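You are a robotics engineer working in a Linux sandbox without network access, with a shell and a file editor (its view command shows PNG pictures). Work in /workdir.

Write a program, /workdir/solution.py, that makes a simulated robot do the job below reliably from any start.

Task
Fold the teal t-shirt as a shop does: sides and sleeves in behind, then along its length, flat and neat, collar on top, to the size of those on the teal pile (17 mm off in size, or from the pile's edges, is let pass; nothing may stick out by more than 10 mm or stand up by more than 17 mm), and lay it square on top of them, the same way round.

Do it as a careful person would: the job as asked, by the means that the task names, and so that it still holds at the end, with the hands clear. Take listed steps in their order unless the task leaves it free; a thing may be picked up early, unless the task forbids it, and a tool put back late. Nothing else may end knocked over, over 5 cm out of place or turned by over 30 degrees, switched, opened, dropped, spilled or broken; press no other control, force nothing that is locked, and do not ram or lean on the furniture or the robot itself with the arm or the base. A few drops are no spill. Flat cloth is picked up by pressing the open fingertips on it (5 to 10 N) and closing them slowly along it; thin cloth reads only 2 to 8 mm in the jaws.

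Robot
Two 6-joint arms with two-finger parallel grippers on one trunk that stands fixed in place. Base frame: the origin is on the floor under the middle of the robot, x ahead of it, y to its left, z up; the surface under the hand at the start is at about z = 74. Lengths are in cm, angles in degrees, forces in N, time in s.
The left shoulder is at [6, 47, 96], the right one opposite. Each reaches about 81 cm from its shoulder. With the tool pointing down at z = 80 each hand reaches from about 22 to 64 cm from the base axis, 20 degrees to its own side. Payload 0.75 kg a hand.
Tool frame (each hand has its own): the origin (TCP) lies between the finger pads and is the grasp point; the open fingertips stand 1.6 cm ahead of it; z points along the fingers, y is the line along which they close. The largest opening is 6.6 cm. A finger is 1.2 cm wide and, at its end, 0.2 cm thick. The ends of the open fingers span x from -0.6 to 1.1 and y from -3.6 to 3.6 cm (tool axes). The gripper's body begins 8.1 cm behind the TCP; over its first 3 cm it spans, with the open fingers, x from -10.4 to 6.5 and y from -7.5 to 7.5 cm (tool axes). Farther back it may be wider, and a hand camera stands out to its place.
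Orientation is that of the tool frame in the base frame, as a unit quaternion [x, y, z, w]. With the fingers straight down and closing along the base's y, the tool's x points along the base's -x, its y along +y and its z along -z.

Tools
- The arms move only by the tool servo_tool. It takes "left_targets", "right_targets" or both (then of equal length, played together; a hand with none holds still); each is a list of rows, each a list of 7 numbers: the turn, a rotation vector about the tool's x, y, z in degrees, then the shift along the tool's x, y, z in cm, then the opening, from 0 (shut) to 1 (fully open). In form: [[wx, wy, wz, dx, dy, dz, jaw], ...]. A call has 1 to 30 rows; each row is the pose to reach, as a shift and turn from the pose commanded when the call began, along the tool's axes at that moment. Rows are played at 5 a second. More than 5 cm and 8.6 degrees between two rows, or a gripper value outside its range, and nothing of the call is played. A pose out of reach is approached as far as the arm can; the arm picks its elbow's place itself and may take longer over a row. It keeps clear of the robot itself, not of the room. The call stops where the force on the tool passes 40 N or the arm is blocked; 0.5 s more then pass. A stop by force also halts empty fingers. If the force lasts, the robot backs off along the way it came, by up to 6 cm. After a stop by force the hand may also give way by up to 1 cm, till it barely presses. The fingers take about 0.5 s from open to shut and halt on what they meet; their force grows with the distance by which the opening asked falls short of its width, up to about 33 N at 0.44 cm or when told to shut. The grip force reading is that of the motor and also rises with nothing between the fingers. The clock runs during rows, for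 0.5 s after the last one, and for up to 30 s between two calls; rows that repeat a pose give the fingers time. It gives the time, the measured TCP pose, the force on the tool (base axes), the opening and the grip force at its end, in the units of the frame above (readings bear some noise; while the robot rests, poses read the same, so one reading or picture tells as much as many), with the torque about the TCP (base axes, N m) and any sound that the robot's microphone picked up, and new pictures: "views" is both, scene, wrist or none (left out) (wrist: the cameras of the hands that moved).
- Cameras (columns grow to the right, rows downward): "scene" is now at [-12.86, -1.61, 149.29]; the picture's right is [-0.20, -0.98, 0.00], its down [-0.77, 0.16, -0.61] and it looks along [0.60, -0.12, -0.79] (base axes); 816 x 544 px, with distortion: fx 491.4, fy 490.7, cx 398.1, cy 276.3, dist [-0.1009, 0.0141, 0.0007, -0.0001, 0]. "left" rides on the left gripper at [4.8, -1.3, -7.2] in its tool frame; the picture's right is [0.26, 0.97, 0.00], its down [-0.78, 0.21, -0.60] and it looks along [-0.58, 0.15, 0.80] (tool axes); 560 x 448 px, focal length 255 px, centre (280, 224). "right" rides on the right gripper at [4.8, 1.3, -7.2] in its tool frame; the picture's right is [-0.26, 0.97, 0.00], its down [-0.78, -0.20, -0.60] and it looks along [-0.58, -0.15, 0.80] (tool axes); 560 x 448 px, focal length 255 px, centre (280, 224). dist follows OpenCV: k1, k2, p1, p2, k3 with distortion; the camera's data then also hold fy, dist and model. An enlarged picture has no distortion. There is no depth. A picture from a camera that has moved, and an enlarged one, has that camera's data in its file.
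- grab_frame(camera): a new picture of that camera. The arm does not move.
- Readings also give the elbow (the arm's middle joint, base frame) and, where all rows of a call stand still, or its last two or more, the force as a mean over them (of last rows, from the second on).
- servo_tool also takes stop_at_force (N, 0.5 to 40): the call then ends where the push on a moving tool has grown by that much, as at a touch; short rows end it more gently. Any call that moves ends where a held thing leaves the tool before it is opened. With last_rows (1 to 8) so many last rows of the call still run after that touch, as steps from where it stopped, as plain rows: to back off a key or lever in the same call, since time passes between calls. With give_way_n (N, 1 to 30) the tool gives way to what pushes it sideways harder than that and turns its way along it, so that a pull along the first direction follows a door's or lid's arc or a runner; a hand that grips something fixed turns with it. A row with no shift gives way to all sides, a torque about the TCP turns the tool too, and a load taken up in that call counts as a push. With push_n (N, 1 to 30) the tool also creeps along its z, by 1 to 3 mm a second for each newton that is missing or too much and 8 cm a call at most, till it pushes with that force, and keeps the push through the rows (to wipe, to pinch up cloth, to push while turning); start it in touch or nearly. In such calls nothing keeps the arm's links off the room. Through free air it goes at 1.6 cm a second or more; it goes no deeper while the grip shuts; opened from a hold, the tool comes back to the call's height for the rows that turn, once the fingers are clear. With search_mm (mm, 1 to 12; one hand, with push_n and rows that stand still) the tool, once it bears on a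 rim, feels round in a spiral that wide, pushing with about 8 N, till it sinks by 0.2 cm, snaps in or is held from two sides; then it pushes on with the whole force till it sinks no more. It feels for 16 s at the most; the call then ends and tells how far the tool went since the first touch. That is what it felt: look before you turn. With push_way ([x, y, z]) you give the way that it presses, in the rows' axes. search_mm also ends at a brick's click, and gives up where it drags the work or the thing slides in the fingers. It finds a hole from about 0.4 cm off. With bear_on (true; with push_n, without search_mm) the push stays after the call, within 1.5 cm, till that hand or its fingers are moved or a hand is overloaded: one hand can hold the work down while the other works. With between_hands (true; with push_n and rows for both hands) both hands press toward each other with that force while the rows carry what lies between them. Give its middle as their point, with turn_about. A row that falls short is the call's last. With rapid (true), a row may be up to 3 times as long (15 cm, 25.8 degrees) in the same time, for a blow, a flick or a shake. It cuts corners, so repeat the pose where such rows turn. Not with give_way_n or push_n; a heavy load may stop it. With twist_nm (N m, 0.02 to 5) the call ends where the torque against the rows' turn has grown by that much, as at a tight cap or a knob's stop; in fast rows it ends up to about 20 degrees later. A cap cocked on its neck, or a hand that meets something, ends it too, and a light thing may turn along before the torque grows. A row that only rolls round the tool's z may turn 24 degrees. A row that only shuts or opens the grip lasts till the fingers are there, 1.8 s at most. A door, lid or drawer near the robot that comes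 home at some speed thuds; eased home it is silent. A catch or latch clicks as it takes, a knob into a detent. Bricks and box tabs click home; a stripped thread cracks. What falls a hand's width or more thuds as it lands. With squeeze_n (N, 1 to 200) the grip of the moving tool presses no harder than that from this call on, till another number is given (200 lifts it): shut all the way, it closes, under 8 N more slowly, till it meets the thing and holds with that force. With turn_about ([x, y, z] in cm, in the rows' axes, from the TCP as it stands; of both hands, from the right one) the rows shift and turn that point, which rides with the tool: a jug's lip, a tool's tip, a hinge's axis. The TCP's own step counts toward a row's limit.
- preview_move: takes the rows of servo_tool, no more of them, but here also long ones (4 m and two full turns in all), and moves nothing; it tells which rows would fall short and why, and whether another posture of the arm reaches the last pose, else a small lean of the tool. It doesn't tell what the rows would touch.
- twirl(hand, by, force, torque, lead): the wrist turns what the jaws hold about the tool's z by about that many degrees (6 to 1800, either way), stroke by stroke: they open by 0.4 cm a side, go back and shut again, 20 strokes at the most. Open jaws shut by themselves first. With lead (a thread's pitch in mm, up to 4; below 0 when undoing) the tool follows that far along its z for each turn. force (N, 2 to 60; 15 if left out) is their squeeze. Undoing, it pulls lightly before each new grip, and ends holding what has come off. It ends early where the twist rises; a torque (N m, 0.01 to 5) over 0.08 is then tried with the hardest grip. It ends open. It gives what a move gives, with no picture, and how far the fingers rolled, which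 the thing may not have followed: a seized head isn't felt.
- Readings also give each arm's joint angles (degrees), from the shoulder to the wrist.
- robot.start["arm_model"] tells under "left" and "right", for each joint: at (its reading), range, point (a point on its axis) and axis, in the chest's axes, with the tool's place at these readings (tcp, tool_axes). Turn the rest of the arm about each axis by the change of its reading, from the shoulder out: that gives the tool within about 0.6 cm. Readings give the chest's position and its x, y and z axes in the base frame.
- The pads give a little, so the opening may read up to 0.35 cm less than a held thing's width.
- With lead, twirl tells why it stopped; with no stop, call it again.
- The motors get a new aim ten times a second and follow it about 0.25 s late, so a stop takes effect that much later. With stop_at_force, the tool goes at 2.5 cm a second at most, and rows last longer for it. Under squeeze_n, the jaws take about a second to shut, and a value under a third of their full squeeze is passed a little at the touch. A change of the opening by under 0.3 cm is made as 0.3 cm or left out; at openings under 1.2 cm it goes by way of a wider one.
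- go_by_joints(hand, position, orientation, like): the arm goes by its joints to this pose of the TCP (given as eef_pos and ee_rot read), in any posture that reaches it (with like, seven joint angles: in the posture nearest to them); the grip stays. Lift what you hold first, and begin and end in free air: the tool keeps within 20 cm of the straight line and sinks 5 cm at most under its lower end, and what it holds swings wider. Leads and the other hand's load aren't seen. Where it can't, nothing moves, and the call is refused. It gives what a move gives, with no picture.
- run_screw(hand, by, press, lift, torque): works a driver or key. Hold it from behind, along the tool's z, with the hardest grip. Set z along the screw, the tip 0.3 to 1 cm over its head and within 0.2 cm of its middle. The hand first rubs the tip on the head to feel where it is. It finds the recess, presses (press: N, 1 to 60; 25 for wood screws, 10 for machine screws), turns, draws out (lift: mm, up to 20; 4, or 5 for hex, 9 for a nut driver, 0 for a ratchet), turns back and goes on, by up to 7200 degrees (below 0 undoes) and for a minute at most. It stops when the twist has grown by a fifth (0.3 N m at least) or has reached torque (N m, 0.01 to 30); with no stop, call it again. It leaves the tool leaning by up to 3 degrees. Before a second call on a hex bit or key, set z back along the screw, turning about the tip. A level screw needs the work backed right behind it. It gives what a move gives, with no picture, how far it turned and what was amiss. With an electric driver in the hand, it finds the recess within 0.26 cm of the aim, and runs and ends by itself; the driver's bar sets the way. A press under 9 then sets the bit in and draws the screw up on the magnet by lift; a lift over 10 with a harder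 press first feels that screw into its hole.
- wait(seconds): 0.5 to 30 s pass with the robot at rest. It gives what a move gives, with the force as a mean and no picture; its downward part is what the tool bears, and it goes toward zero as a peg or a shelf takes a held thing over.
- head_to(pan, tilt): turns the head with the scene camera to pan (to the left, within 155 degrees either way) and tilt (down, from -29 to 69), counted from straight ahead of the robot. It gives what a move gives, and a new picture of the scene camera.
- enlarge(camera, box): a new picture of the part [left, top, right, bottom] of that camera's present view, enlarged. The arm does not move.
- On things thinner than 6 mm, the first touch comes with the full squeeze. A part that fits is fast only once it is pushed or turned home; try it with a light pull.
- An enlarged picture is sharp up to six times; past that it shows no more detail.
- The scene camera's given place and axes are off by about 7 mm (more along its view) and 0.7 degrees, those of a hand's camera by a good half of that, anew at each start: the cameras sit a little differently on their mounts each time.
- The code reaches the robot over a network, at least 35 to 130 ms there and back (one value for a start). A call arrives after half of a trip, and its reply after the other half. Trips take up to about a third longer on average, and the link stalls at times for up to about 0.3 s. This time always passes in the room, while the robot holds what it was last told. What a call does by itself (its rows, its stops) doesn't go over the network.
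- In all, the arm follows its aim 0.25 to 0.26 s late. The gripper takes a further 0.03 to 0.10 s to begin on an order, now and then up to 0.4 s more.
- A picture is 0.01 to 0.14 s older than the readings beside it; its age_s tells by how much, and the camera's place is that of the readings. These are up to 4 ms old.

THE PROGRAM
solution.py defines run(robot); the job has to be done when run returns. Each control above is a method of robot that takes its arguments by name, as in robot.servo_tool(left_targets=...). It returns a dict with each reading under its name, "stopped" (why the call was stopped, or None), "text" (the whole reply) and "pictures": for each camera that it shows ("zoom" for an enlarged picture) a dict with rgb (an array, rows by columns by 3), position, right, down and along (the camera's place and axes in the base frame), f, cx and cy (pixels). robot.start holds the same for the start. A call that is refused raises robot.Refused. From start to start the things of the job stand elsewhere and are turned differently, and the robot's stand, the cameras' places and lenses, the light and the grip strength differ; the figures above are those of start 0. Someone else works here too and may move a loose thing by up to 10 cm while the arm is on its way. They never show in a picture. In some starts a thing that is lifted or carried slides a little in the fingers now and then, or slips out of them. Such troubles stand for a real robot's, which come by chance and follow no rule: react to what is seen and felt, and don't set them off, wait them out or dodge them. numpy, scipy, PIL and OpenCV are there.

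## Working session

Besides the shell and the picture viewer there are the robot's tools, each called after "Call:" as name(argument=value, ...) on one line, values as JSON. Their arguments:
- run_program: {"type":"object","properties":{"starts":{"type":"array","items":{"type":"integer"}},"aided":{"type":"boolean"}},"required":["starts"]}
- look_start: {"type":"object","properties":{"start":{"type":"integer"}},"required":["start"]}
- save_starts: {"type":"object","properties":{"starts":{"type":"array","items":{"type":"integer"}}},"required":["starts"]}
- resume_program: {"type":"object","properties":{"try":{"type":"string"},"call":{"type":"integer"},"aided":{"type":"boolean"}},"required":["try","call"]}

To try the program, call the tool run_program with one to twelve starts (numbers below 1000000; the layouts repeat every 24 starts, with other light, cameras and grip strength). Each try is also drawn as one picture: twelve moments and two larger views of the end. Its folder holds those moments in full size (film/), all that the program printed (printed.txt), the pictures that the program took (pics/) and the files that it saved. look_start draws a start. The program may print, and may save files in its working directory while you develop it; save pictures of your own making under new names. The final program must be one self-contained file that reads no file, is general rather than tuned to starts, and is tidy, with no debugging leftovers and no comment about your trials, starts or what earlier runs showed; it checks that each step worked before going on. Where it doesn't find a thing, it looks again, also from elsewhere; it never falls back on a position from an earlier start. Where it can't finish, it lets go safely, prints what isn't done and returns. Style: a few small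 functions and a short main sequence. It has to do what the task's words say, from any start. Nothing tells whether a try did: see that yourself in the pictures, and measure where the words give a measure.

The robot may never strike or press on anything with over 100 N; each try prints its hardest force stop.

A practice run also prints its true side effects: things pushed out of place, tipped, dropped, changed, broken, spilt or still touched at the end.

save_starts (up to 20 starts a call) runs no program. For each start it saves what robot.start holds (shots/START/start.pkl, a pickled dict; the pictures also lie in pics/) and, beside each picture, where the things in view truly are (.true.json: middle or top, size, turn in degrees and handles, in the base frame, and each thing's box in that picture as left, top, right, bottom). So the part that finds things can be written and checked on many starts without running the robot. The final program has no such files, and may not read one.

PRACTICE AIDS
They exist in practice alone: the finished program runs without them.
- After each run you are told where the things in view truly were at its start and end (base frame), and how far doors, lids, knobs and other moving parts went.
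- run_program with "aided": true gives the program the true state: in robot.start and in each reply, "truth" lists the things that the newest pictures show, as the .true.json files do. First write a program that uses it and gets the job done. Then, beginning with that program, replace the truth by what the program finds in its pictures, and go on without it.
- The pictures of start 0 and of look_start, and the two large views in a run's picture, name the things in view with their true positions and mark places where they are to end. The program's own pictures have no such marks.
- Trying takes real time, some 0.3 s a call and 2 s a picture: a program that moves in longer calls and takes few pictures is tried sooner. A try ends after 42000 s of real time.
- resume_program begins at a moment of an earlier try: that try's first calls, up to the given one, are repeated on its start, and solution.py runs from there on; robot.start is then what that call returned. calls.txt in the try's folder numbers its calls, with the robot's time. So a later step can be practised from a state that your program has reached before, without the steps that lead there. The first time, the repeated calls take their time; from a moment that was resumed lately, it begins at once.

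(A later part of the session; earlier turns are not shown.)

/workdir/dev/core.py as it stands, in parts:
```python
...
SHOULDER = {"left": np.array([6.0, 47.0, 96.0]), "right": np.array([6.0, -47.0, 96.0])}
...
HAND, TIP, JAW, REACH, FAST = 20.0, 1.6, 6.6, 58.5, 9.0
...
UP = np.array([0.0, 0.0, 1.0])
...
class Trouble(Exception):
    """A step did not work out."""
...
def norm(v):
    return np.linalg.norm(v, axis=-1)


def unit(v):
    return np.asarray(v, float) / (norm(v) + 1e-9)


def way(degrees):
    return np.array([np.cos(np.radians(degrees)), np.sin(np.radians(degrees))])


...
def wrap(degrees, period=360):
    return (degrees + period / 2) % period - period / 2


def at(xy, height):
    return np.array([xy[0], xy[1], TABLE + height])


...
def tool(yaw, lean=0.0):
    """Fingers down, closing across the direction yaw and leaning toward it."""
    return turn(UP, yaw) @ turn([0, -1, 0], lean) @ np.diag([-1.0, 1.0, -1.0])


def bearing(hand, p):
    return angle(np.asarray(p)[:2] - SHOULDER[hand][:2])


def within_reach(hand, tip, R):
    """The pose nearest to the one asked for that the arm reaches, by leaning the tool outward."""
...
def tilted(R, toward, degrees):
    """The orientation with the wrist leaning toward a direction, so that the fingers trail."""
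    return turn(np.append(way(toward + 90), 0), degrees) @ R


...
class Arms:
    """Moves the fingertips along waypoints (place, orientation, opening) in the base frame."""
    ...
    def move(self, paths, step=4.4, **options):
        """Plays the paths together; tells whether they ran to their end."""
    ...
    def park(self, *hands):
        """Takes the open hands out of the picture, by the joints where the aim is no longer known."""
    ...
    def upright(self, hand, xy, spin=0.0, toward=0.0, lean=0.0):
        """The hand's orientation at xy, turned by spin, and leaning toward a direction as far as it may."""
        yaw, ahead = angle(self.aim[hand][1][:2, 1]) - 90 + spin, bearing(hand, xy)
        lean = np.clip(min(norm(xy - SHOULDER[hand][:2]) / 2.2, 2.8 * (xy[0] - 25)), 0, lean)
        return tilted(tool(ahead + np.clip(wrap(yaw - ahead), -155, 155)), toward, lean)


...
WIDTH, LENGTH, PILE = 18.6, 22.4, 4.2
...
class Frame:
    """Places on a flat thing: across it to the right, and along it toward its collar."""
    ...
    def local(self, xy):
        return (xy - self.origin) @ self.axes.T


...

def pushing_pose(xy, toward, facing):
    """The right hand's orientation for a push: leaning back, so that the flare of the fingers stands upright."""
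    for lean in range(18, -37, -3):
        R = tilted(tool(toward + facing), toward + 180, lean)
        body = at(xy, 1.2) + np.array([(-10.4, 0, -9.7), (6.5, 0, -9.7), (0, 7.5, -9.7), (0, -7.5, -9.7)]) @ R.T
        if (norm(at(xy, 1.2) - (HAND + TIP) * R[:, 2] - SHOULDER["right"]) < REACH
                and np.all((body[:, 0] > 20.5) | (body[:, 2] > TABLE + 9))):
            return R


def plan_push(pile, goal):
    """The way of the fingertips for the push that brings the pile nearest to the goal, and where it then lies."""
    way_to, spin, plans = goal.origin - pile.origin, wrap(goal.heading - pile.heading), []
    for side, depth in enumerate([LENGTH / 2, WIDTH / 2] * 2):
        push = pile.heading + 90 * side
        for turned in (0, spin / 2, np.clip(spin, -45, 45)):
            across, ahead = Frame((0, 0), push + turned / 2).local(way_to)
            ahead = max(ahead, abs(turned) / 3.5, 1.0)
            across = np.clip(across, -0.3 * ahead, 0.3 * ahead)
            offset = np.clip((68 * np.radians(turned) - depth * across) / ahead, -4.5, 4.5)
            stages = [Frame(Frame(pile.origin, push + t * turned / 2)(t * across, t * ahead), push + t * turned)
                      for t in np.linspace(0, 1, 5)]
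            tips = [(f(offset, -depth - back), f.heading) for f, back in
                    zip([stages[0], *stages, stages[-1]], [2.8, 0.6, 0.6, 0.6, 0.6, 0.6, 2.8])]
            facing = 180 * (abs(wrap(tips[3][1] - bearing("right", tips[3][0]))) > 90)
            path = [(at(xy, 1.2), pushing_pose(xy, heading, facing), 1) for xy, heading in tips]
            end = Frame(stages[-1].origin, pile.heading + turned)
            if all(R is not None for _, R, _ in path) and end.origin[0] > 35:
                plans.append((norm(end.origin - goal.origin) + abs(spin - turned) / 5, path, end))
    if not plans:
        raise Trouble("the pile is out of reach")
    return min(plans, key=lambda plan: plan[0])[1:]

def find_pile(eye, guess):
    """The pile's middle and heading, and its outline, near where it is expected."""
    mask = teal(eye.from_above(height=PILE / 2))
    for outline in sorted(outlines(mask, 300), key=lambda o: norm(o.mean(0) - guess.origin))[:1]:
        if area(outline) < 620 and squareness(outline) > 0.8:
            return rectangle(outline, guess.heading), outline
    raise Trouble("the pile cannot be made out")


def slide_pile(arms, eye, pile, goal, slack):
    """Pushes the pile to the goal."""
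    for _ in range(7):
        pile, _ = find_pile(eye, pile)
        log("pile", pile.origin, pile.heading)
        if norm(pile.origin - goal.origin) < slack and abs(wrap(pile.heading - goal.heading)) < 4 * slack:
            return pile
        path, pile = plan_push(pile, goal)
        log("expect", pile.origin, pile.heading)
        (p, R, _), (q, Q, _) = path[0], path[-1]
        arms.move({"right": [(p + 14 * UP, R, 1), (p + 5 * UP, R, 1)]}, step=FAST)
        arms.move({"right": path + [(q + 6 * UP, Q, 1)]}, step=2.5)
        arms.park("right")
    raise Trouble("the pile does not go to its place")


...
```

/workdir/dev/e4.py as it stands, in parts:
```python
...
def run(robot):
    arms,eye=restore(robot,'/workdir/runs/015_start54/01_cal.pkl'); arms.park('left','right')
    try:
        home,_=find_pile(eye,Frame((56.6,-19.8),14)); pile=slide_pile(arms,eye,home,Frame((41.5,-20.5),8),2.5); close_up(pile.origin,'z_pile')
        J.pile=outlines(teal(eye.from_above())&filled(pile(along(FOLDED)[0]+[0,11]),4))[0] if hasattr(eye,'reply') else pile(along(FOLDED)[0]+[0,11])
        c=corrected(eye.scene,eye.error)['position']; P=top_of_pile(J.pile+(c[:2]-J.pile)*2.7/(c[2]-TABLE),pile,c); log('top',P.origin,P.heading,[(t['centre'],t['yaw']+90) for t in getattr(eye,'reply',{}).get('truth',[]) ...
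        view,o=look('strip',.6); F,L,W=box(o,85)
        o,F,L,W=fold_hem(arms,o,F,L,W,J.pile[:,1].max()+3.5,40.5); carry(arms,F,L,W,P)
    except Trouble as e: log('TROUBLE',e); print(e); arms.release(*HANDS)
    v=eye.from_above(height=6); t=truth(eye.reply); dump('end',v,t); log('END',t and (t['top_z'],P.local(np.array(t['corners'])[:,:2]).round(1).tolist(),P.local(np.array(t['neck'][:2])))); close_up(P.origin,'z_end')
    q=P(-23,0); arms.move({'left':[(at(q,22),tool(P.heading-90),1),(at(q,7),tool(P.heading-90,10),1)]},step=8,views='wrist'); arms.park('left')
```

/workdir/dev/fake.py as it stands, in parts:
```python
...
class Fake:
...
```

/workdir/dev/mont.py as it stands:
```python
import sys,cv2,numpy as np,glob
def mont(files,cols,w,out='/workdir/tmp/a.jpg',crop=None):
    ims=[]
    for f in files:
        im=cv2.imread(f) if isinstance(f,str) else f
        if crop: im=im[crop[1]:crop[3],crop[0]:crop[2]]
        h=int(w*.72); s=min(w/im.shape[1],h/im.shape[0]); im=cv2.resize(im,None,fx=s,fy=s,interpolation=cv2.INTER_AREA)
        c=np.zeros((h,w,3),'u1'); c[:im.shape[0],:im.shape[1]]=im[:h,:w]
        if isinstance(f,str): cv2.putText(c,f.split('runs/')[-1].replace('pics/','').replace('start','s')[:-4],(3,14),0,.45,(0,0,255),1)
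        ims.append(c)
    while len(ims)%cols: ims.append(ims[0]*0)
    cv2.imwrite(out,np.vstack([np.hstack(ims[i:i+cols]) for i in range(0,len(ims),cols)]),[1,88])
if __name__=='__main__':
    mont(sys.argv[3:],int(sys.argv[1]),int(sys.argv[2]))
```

View /workdir/tmp/a.jpg

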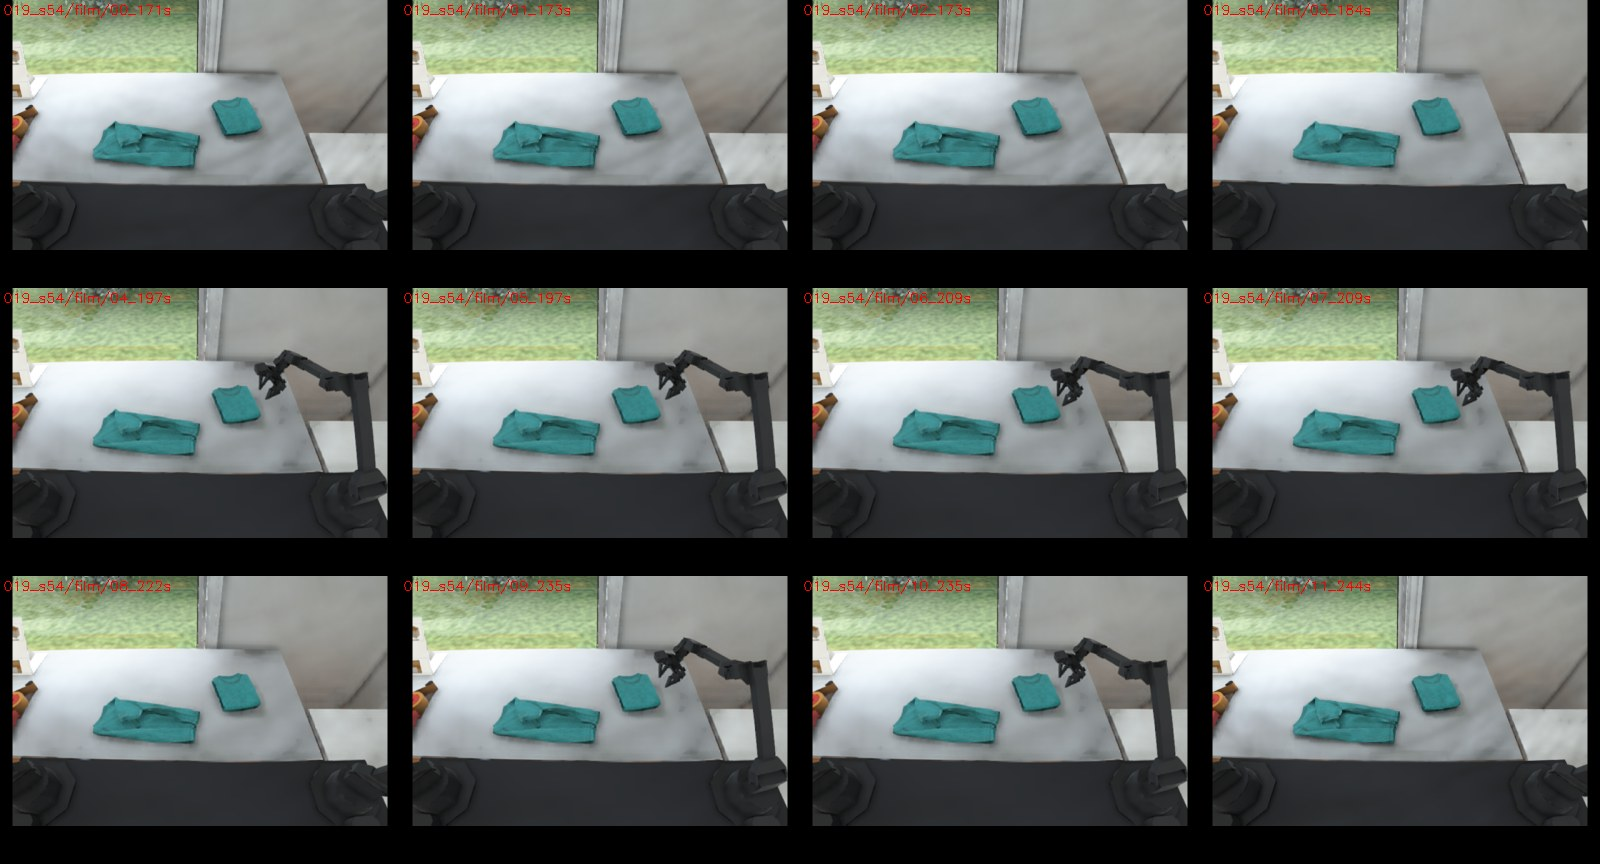

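```bash
cd /workdir; python3 - <<'E'
s=open('dev/core.py').read()
a=s.index('def pushing_pose'); b=s.index('def find_pile')
s=s[:a]+'''def pushing_pose(xy, toward, facing):
    """The right hand's waypoint for a push: leaning back, so that the flare of the fingers stands upright."""
    lean = np.clip(3 * (xy[0] - 27) / max(way(toward)[0], 0.1), 0, 18)
    return *within_reach("right", at(xy, 1.3), tilted(tool(toward + facing), toward + 180, lean)), 0.85


def plan_push(pile, goal):
    """The way of the fingertips for the push that brings the pile nearest to the goal, and where it then lies."""
    way_to, spin, plans = goal.origin - pile.origin, wrap(goal.heading - pile.heading), []
    for side, depth in enumerate([LENGTH / 2, WIDTH / 2] * 2):
        push = pile.heading + 90 * side
        for turned in (0, spin / 2, np.clip(spin, -45, 45)):
            across, ahead = Frame((0, 0), push + turned / 2).local(way_to)
            ahead = max(ahead, abs(turned) / 3.5, 1.0)
            across = np.clip(across, -0.2 * ahead, 0.2 * ahead)
            offset = np.clip((68 * np.radians(turned) - depth * across) / ahead, -4.5, 4.5)
            stages = [Frame(Frame(pile.origin, push + t * turned / 2)(t * across, t * ahead), push + t * turned)
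                      for t in np.linspace(0, 1, 5)]
            tips = [(f(offset, -depth - back), f.heading) for f, back in
                    zip([stages[0], *stages, stages[-1]], [3, 0, 0, 0, 0, 0, 2.5])]
            facing = 180 * (abs(wrap(tips[3][1] - bearing("right", tips[3][0]))) > 90)
            path = [pushing_pose(xy, heading, facing) for xy, heading in tips]
            end = Frame(stages[-1].origin, pile.heading + turned)
            if all(norm(xy - SHOULDER["right"][:2]) < 70 and xy[0] > 25 for xy, _ in tips) and end.origin[0] > 35:
                plans.append((norm(end.origin - goal.origin) + abs(spin - turned) / 5, path, end))
    if not plans:
        raise Trouble("the pile is out of reach")
    return min(plans, key=lambda plan: plan[0])[1:]


'''+s[b:]
s=s.replace('''        (p, R, _), (q, Q, _) = path[0], path[-1]
        arms.move({"right": [(p + 14 * UP, R, 1), (p + 5 * UP, R, 1)]}, step=FAST)
        arms.move({"right": path + [(q + 6 * UP, Q, 1)]}, step=2.5)
        arms.park("right")''','''        p, R, jaw = path[0]
        arms.move({"right": [(p + 14 * UP, R, jaw), (p + 5 * UP, R, jaw)]}, step=FAST)
        arms.move({"right": path[:-1]}, step=2.5)
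        arms.move({"right": path[-1:]})
        arms.park("right")''')
s+='''

def fetch_pile(arms, eye, pile):
    """Slides the pile to where both hands reach it; a far one goes round by the right, where it can be got behind."""
    x, heading = np.clip(pile.origin[0], 39, 41.5), np.clip(pile.heading, 0, 15)
    if pile.origin[0] > 45:
        y = min(pile.origin[1], 30 - 1.15 * pile.origin[0])
        pile = slide_pile(arms, eye, pile, Frame((pile.origin[0] - 1, y), np.clip(pile.heading, -20, 0)), 4.5)
        pile = slide_pile(arms, eye, pile, Frame((x, max(y, -30)), pile.heading), 4)
    return slide_pile(arms, eye, pile, Frame((x, -20), heading), 2.2)
'''
open('dev/core.py','w').write(s)
s=open('dev/e4.py').read()
s=s.replace("pile=slide_pile(arms,eye,home,Frame((41.5,-20.5),8),2.5)","pile=fetch_pile(arms,eye,home)")
s=s.replace("    try:\n        home","    P=Frame((41,-20),0)\n    try:\n        home")
open('dev/e4.py','w').write(s)
E
cat > tmp/p4.py <<'E'
import sys; sys.path.insert(0,'/workdir/dev'); import core,fake; from core import *
L="0 (39.9,-35.2,-13) 1 (39.6,-25.3,7) 2 (39.5,-22.3,-6) 3 (48.8,-43,-21) 4 (46.4,-31.4,1) 5 (41.8,-29.6,-23) 6 (56.6,-19.8,14) 7 (37,-35.1,3) 8 (40.5,-30.1,-18) 9 (43,-29.7,31) 10 (52.2,-20.1,-14) 11 (39.5,-34.3,26) 12 (49,-25.5,-12) 13 (55.5,-23.8,-12) 14 (44.9,-25.2,-14) 15 (54.7,-14.6,-28) 16 (40.8,-31.3,6) 17 (47.5,-25.6,-14) 18 (52.2,-17.7,-12) 19 (43.9,-29.7,-11) 20 (41,-39.8,1) 21 (42.4,-45.6,-28) 22 (52.6,-20.5,31) 23 (41.6,-23.8,-30)".split()
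core.find_pile=lambda e,g:(g,None); S=['']; pp=core.plan_push
def plan(p,g):
    path,e=pp(p,g); R=path[1][1]; d=unit(path[3][0]-path[1][0]); S[0]+=f' >({e.origin[0]:.0f},{e.origin[1]:.0f},{e.heading:.0f} l{np.degrees(np.arcsin(R[:,2]@d)):.0f})'; return path,e
core.plan_push=plan
def lg(*a):
    if a[0]=='move' and a[1].reply['text']: S[0]+=a[1].reply['text']
core.log=lg
for k,v in zip(L[::2],L[1::2]):
    v=eval(v); home=Frame(v[:2],v[2]); r=fake.Fake(0); r.prev={'left':None,'right':None}; arms=Arms(r); arms.park('left','right'); S[0]=f'{k} {v}'
    try: p=fetch_pile(arms,None,home); S[0]+=' |'; slide_pile(arms,None,p,home,2.8)
    except Trouble as e: S[0]+=str(e)
    print(S[0])
E
python3 tmp/p4.py
```

```text
0 (39.9, -35.2, -13) >(40,-20,0 l18) | >(40,-35,-13 l18)
1 (39.6, -25.3, 7) >(40,-20,7 l18) | >(40,-25,7 l18)
2 (39.5, -22.3, -6) >(40,-20,0 l17) |
3 (48.8, -43, -21) >(39,-37,-21 l17) >(42,-30,-21 l18) >(42,-20,0 l18) | >(46,-43,0 l18) >(49,-43,-10 l16)
4 (46.4, -31.4, 1) >(42,-31,1 l14) >(42,-20,1 l18) | >(44,-31,1 l18)
5 (41.8, -29.6, -23) >(42,-20,0 l18) | >(42,-30,-23 l16)
6 (56.6, -19.8, 14) >(56,-35,0 l7) >(42,-32,0 l-7) >(42,-20,14 l17) | >(56,-19,14 l9)
7 (37, -35.1, 3) >(39,-20,3 l18) | >(37,-35,3 l18)
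8 (40.5, -30.1, -18) >(40,-20,0 l18) | >(40,-30,-18 l17)
9 (43, -29.7, 31) >(41,-20,15 l18) | >(43,-30,31 l17)
10 (52.2, -20.1, -14) >(51,-30,-14 l5) >(42,-30,-14 l1) >(42,-20,0 l18) | >(52,-20,-14 l9)
11 (39.5, -34.3, 26) >(37,-21,15 l18) >(37,-20,15 l18) >(38,-21,15 l18) | >(40,-34,26 l17)
12 (49, -25.5, -12) >(42,-25,-12 l3) >(42,-20,0 l18) | >(49,-22,-12 l10) >(49,-26,-12 l13)
13 (55.5, -23.8, -12) >(54,-34,-12 l6) >(42,-30,-12 l-1) >(42,-20,0 l18) | >(56,-24,-12 l10)
14 (44.9, -25.2, -14) >(45,-20,0 l18) >(42,-20,0 l10) | >(42,-25,-14 l16) >(45,-25,-14 l11)
15 (54.7, -14.6, -28) >(51,-32,-20 l-14) >(42,-30,-20 l6) >(42,-20,0 l18) | >(53,-21,-28 l9) >(55,-15,-28 l18)
16 (40.8, -31.3, 6) >(41,-20,6 l18) | >(41,-31,6 l18)
17 (47.5, -25.6, -14) >(42,-25,-14 l8) >(42,-20,0 l18) | >(48,-22,-14 l10) >(48,-26,-14 l14)
18 (52.2, -17.7, -12) >(51,-30,-12 l3) >(42,-30,-12 l1) >(42,-20,0 l18) | >(52,-19,-12 l9)
19 (43.9, -29.7, -11) >(43,-20,0 l18) | >(44,-30,-11 l17)
20 (41, -39.8, 1) >(41,-20,1 l18) | >(41,-40,1 l18)
21 (42.4, -45.6, -28) >(44,-21,0 l18) | >(42,-46,-28 l17)
22 (52.6, -20.5, 31) >(53,-30,0 l17) >(42,-30,0 l-5) >(42,-20,15 l17) | >(52,-18,31 l10)
23 (41.6, -23.8, -30) >(42,-20,-15 l18) >(40,-20,-8 l13) | >(39,-26,-30 l16) >(41,-24,-30 l18)
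```

```bash
cd /workdir; python3 dev/drye.py e4 | grep '!!'; cp dev/e4.py solution.py
```

```text
(no output)
```

Call:
resume_program(try="015_start54", call=91, aided=true)

```text
start 54: the program ran to its end; ended at 276 s after 65 calls; force stops 0; side effects: te pile was pushed out of place; picture: runs/020_start54/film.png
truly, at the start (base frame, cm): teal t-shirt middle [46.8, 10.2, 76.2], its own corners (two of the hem, then the upper outer ends) [[41.3, 9.3, 74.3], [47.3, 10.6, 74.2], [48.3, 3.3, 74.1], [45.7, 22.4, 74.2]], the middle of its top edge [52.2, 12.3, 74.2], 22% lying open; folded teal t-shirt middle [56.6, -19.7, 77.1], turned -76.0 degrees; folded teal t-shirt middle [57.6, -18.5, 75.0], turned -79.0 degrees
truly, at the end (base frame, cm): teal t-shirt middle [40.2, 19.9, 74.8], its own corners (two of the hem, then the upper outer ends) [[41.2, -2.0, 75.7], [37.2, -0.5, 75.6], [44.2, 28.1, 74.6], [38.8, 29.5, 76.2]], the middle of its top edge [42.7, 39.6, 74.3], 50% lying open
no grip
```

```bash
cd /workdir; cut -c1-260 runs/020_start54/log.txt | grep -v "edge -1\|edge 1"; python3 dev/mont.py 4 400 runs/020_start54/*z_pile.png $(ls runs/020_start54/pics/*{left,right}.png | tail -7)
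```

```text
  t=173.9 | l [24. 64. 38.] e[-0.1 -0.  -0.2] lean0 F[0 0 0] o6.60 g0 | r [ 24. -64.  38.] e[-0.1  0.  -0.3] lean0 F[-1  1  0] o6.60 g0
[10] pile [ 56.82 -19.6 ] 12.969252586364746
[10] expect [ 55.82 -35.34] 0.0
  t=177.6 | r [56.6 -7.   6.3] e[-0.6 -0.6 -1. ] lean22 F[-7 -6  1] o5.60 g0
  t=180.7 | r [ 58.5 -26.    1.3] e[-0.4  0.1 -0.8] lean17 F[-9 -4  1] o5.60 g0
  t=181.5 | r [ 58.5 -23.5   1.3] e[-0.3 -0.4 -1. ] lean16 F[2 1 0] o5.60 g0
  t=184.4 | r [ 24. -64.  38.] e[ 0.2 -0.1 -1.1] lean0 F[ 0  0 -3] o6.60 g0
[34] pile [ 57.98 -36.77] -0.8303146362304688
[36] pile [ 57.98 -36.78] -1.0110092163085938
[36] expect [ 41.45 -33.2 ] -0.8303146362304688
  t=187.4 | r [ 72.1 -39.3   6.3] e[-0.7 -0.3 -0.8] lean23 F[-8 -1  1] o5.60 g0
  t=190.4 | r [ 52.6 -35.6   1.3] e[-0.1 -0.5 -1.3] lean18 F[14 -1  3] o5.59 g0
  t=191.2 | r [ 55.1 -35.6   1.3] e[-0.6  0.1 -0.5] lean18 F[-8 -1  1] o5.60 g0
  t=193.5 | r [ 24. -64.  38.] e[ 0.4  0.3 -0.8] lean0 F[-1 -1 -3] o6.60 g0
[59] pile [ 39.53 -34.04] 0.702976405620575
[60] expect [ 40.34 -30.  ] -0.8303146362304688
  t=196.7 | r [ 37.4 -46.4   6.3] e[ 0.1 -0.1  0.2] lean18 F[ 1 -1  2] o5.60 g0
  t=199.2 | r [ 37.9 -39.3   1.3] e[-0.4 -0.3 -0.2] lean18 F[-2 -1  2] o5.60 g0
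  t=200.0 | r [ 37.9 -41.8   1.3] e[-0.3  0.1 -0.2] lean18 F[-1  0  0] o5.60 g0
  t=202.8 | r [ 24. -64.  38.] e[-0.1  0.3 -0.7] lean0 F[-2  3 -4] o6.60 g0
[82] pile [ 39.74 -30.19] 1.388715386390686
[84] pile [ 39.71 -30.19] 1.3971798419952393
[84] expect [ 40.44 -20.13] 12.969252586364746
  t=206.3 | r [ 39.5 -42.5   6.3] e[-0.1 -0.1  0.1] lean18 F[0 0 2] o5.60 g0
  t=209.8 | r [ 42.1 -29.3   1.3] e[-0.5 -0.2 -0.5] lean18 F[-4 -2  1] o5.60 g0
  t=210.6 | r [ 42.6 -31.7   1.3] e[-0.4  0.1 -0.5] lean18 F[-2 -1  1] o5.60 g0
  t=213.6 | r [ 24. -64.  38.] e[ 0.1  0.2 -0.1] lean0 F[-2  3 -3] o6.60 g0
[109] pile [ 39.27 -20.43] 16.27387046813965
[109] expect [ 41.5 -20. ] 14.621561527252197
  t=216.2 | r [ 25.2 -22.7   6.3] e[ 0.1 -0.2  0.2] lean0 F[1 0 2] o5.60 g0
  t=218.6 | r [ 30.2 -21.1   1.3] e[-0.4 -0.5 -0.3] lean10 F[-3 -3  3] o5.60 g0
  t=219.4 | r [ 27.8 -21.8   1.3] e[-0.4 -0.5 -0.5] lean2 F[-3 -3 -1] o5.60 g0
  t=221.7 | r [ 24. -64.  38.] e[-0.4  0.2  0. ] lean0 F[-2  2 -3] o6.60 g0
[127] pile [ 41.37 -19.98] 15.154071807861328
[129] dump 01_z_pile
[131] top [ 41.72 -19.78] 13.600043859671919 []
[133] dump 02_strip
[133] strip area 787 top_z 76.9
[133] box [43.23 41.6 ] 82.29005171811035 42.82661896976994 19.05328056036118 [20.8  43.49]
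[133] ends {'left': np.float64(-43.30405368124798), 'right': np.float64(-42.78440080396845)}
  t=226.3 | l [47.1 -0.4  8.7] e[-0.7  0.2 -1. ] lean24 F[-6  7  0] o4.80 g0 | r [28.4  2.7  8.3] e[-0.6 -0.6 -0.4] lean3 F[-1 -4  0] o4.80 g0
  t=227.6 | l [47.1 -0.4  2.5] e[-0.4 -0.1 -0.6] lean24 F[ 1 -3  1] o4.80 g0 | r [28.4  2.7  2.1] e[-0.5 -0.2 -0.4] lean3 F[-1  2  2] o4.80 g0
  t=228.6 | l [47.4 -0.3  0.7] e[-0.6  0.3 -1. ] lean24 F[-8  7  4] o4.80 g0 | r [28.9  2.9  0.2] e[-0.6 -0.2  0.2] lean3 F[-4 -7  8] o4.78 g0
  t=229.4 | l [47.4 -0.3  0.1] e[-0.5  0.3 -0.5] lean24 F[-5  4  3] o4.81 g0
  t=230.2 | l [47.4 -0.3 -0.4] e[-0.4  0.1 -0. ] lean24 F[-7  7  9] o4.82 g1
  t=231.7 | l [43.7 -0.4 -0.5] e[0.6 0.1 0.2] lean24 F[ 8 -6 10] o0.00 g25 | r [32.7  2.1  0.1] e[-0.6  0.   0.4] lean3 F[-5 -6  8] o0.00 g25
  t=232.7 | l [44.7 -0.1  3.1] e[-1.1  0.8 -3.3] lean24 F[-1  1 -1] o0.00 g25 | r [30.8  2.3  2.7] e[-0.2 -0.8 -2.2] lean3 F[ 4  8 -1] o0.00 g25
[222] MISS {'left': 0.0, 'right': 0.0}
  t=234.6 | l [44.7 -0.1  8.1] e[-0.9  0.6 -3.7] lean24 F[-1  2 -2] o3.00 g0 | r [30.8  2.3  7.7] e[-0.6 -1.3 -3.1] lean3 F[ 0 -1 -2] o3.00 g0
  t=237.7 | l [24. 64. 38.] e[-0.3 -0.3 -0.3] lean0 F[-3 -2 -4] o6.60 g0 | r [ 24. -64.  38.] e[-0.2  0.6 -0.3] lean0 F[-2  2 -4] o6.60 g0
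  t=241.1 | l [46.4 -0.3  8.7] e[-0.7  0.7 -0.6] lean22 F[-7  7  0] o4.80 g0 | r [29.1  2.5  8.3] e[-0.2 -0.7 -0.9] lean3 F[-2 -5  0] o4.80 g0
  t=242.3 | l [46.4 -0.3  2.5] e[-0.4  0.5 -0.5] lean22 F[-1  1  2] o4.80 g0 | r [29.1  2.5  2.1] e[-0.  -0.3 -0.3] lean3 F[0 2 3] o4.80 g0
  t=243.3 | l [46.7 -0.8  0.5] e[-0.4  0.4 -0.9] lean22 F[-8  8  2] o4.80 g0 | r [29.2  2.8  0. ] e[ 0.  -0.5  0.3] lean3 F[-4 -8 11] o4.80 g0
  t=244.2 | l [46.7 -0.8 -0.2] e[-0.3  0.3 -0.3] lean22 F[-11  11   8] o4.75 g0
  t=245.7 | l [43.  -0.8 -0.2] e[ 0.6  0.1 -0.2] lean22 F[ 9 -5  9] o0.00 g26 | r [32.9  2.1 -0. ] e[-0.5  0.3  0.5] lean3 F[-6 -7 10] o0.00 g26
  t=246.8 | l [44.   0.   3.1] e[-0.8  0.5 -3.1] lean22 F[ 6 -6 -3] o0.00 g26 | r [31.5  2.2  2.7] e[ 0.  -0.7 -2.2] lean3 F[4 8 0] o0.00 g26
[329] MISS {'left': 0.0, 'right': 0.0}
  t=248.7 | l [44.   0.   8.1] e[-0.9  0.7 -3.6] lean22 F[ 0  0 -2] o3.00 g0 | r [31.5  2.2  7.7] e[-0.2 -1.  -3.1] lean3 F[ 1 -1 -3] o3.00 g0
  t=251.8 | l [24. 64. 38.] e[-0.  -0.2 -0.5] lean0 F[-2 -2 -4] o6.60 g0 | r [ 24. -64.  38.] e[-0.5  0.1 -0.6] lean0 F[-2  3 -3] o6.60 g0
  t=255.2 | l [45.7 -0.1  8.6] e[-0.6  0.4 -1.1] lean18 F[-7  8  0] o4.80 g0 | r [29.8  2.5  8.3] e[-0.2 -0.3 -1.1] lean3 F[-1 -5  1] o4.80 g0
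  t=256.4 | l [45.7 -0.1  2.4] e[-0.3  0.2 -0.5] lean18 F[ 2 -2  2] o4.80 g0 | r [29.8  2.5  2.1] e[-0.1  0.  -0.3] lean3 F[1 2 1] o4.80 g0
  t=257.4 | l [46.  -0.3  0.5] e[-0.7  0.5 -0.7] lean18 F[-8  6  2] o4.80 g0 | r [29.9  2.4  0.1] e[-0.1  0.1  0.3] lean3 F[0 1 7] o4.80 g0
  t=258.2 | l [46.  -0.3 -0.2] e[-0.5  0.3 -0.2] lean18 F[-8  7  6] o4.81 g0
  t=259.7 | l [42.2 -0.5 -0.2] e[ 1.5  0.7 -0. ] lean18 F[15 -3  8] o0.38 g5 | r [33.7  1.7 -0. ] e[-1.2  0.4  0.5] lean3 F[-13 -14  12] o0.00 g26
  t=261.2 | l [43.3  0.1  3. ] e[-0.8  0.9 -3.1] lean18 F[ 1 -1 -3] o0.18 g33 | r [32.2  2.1  2.7] e[-0.3 -0.6 -2.2] lean3 F[4 7 0] o0.00 g26
[451] MISS {'left': 0.18, 'right': 0.0}
  t=263.1 | l [43.3  0.1  8. ] e[-1.   0.9 -3.7] lean18 F[-1  1 -2] o2.98 g0 | r [32.2  2.1  7.7] e[-0.5 -0.9 -3.1] lean3 F[ 0 -2 -3] o3.00 g0
  t=266.2 | l [24. 64. 38.] e[-0.5 -0.7 -0.7] lean0 F[-3 -1 -3] o6.58 g0 | r [ 24. -64.  38.] e[ 0.3  0.8 -0.2] lean0 F[-2  2 -4] o6.60 g0
[489] TROUBLE no grip
  t=268.0 | r [ 24. -64.  43.] e[-0.2  0.1 -0.4] lean0 F[-2  2 -4] o3.00 g0 | l [24. 64. 43.] e[-0.4 -0.3 -0.6] lean0 F[-3 -2 -5] o2.98 g0
  t=269.7 | r [ 24. -64.  38.] e[ 0.4 -0.4 -0.6] lean0 F[ 3 -3  3] o6.60 g0 | l [24. 64. 38.] e[ 0.2  0.3 -0.2] lean0 F[2 3 2] o6.58 g0
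[496] dump 03_end
[496] END (78.0, [[-19.8, -5.6], [-16.3, 6.5], [-51.2, 23.1], [-59.9, 5.4]], array([-57.48,  14.91]))
[498] dump 04_z_end
  t=273.4 | l [36.3  2.6  7. ] e[-0.1  0.4  0. ] lean10 F[ 0 -2  1] o6.58 g0
  t=276.4 | l [24. 64. 38.] e[ 0.  -0.5 -0.6] lean0 F[-2 -2 -4] o6.58 g0
```

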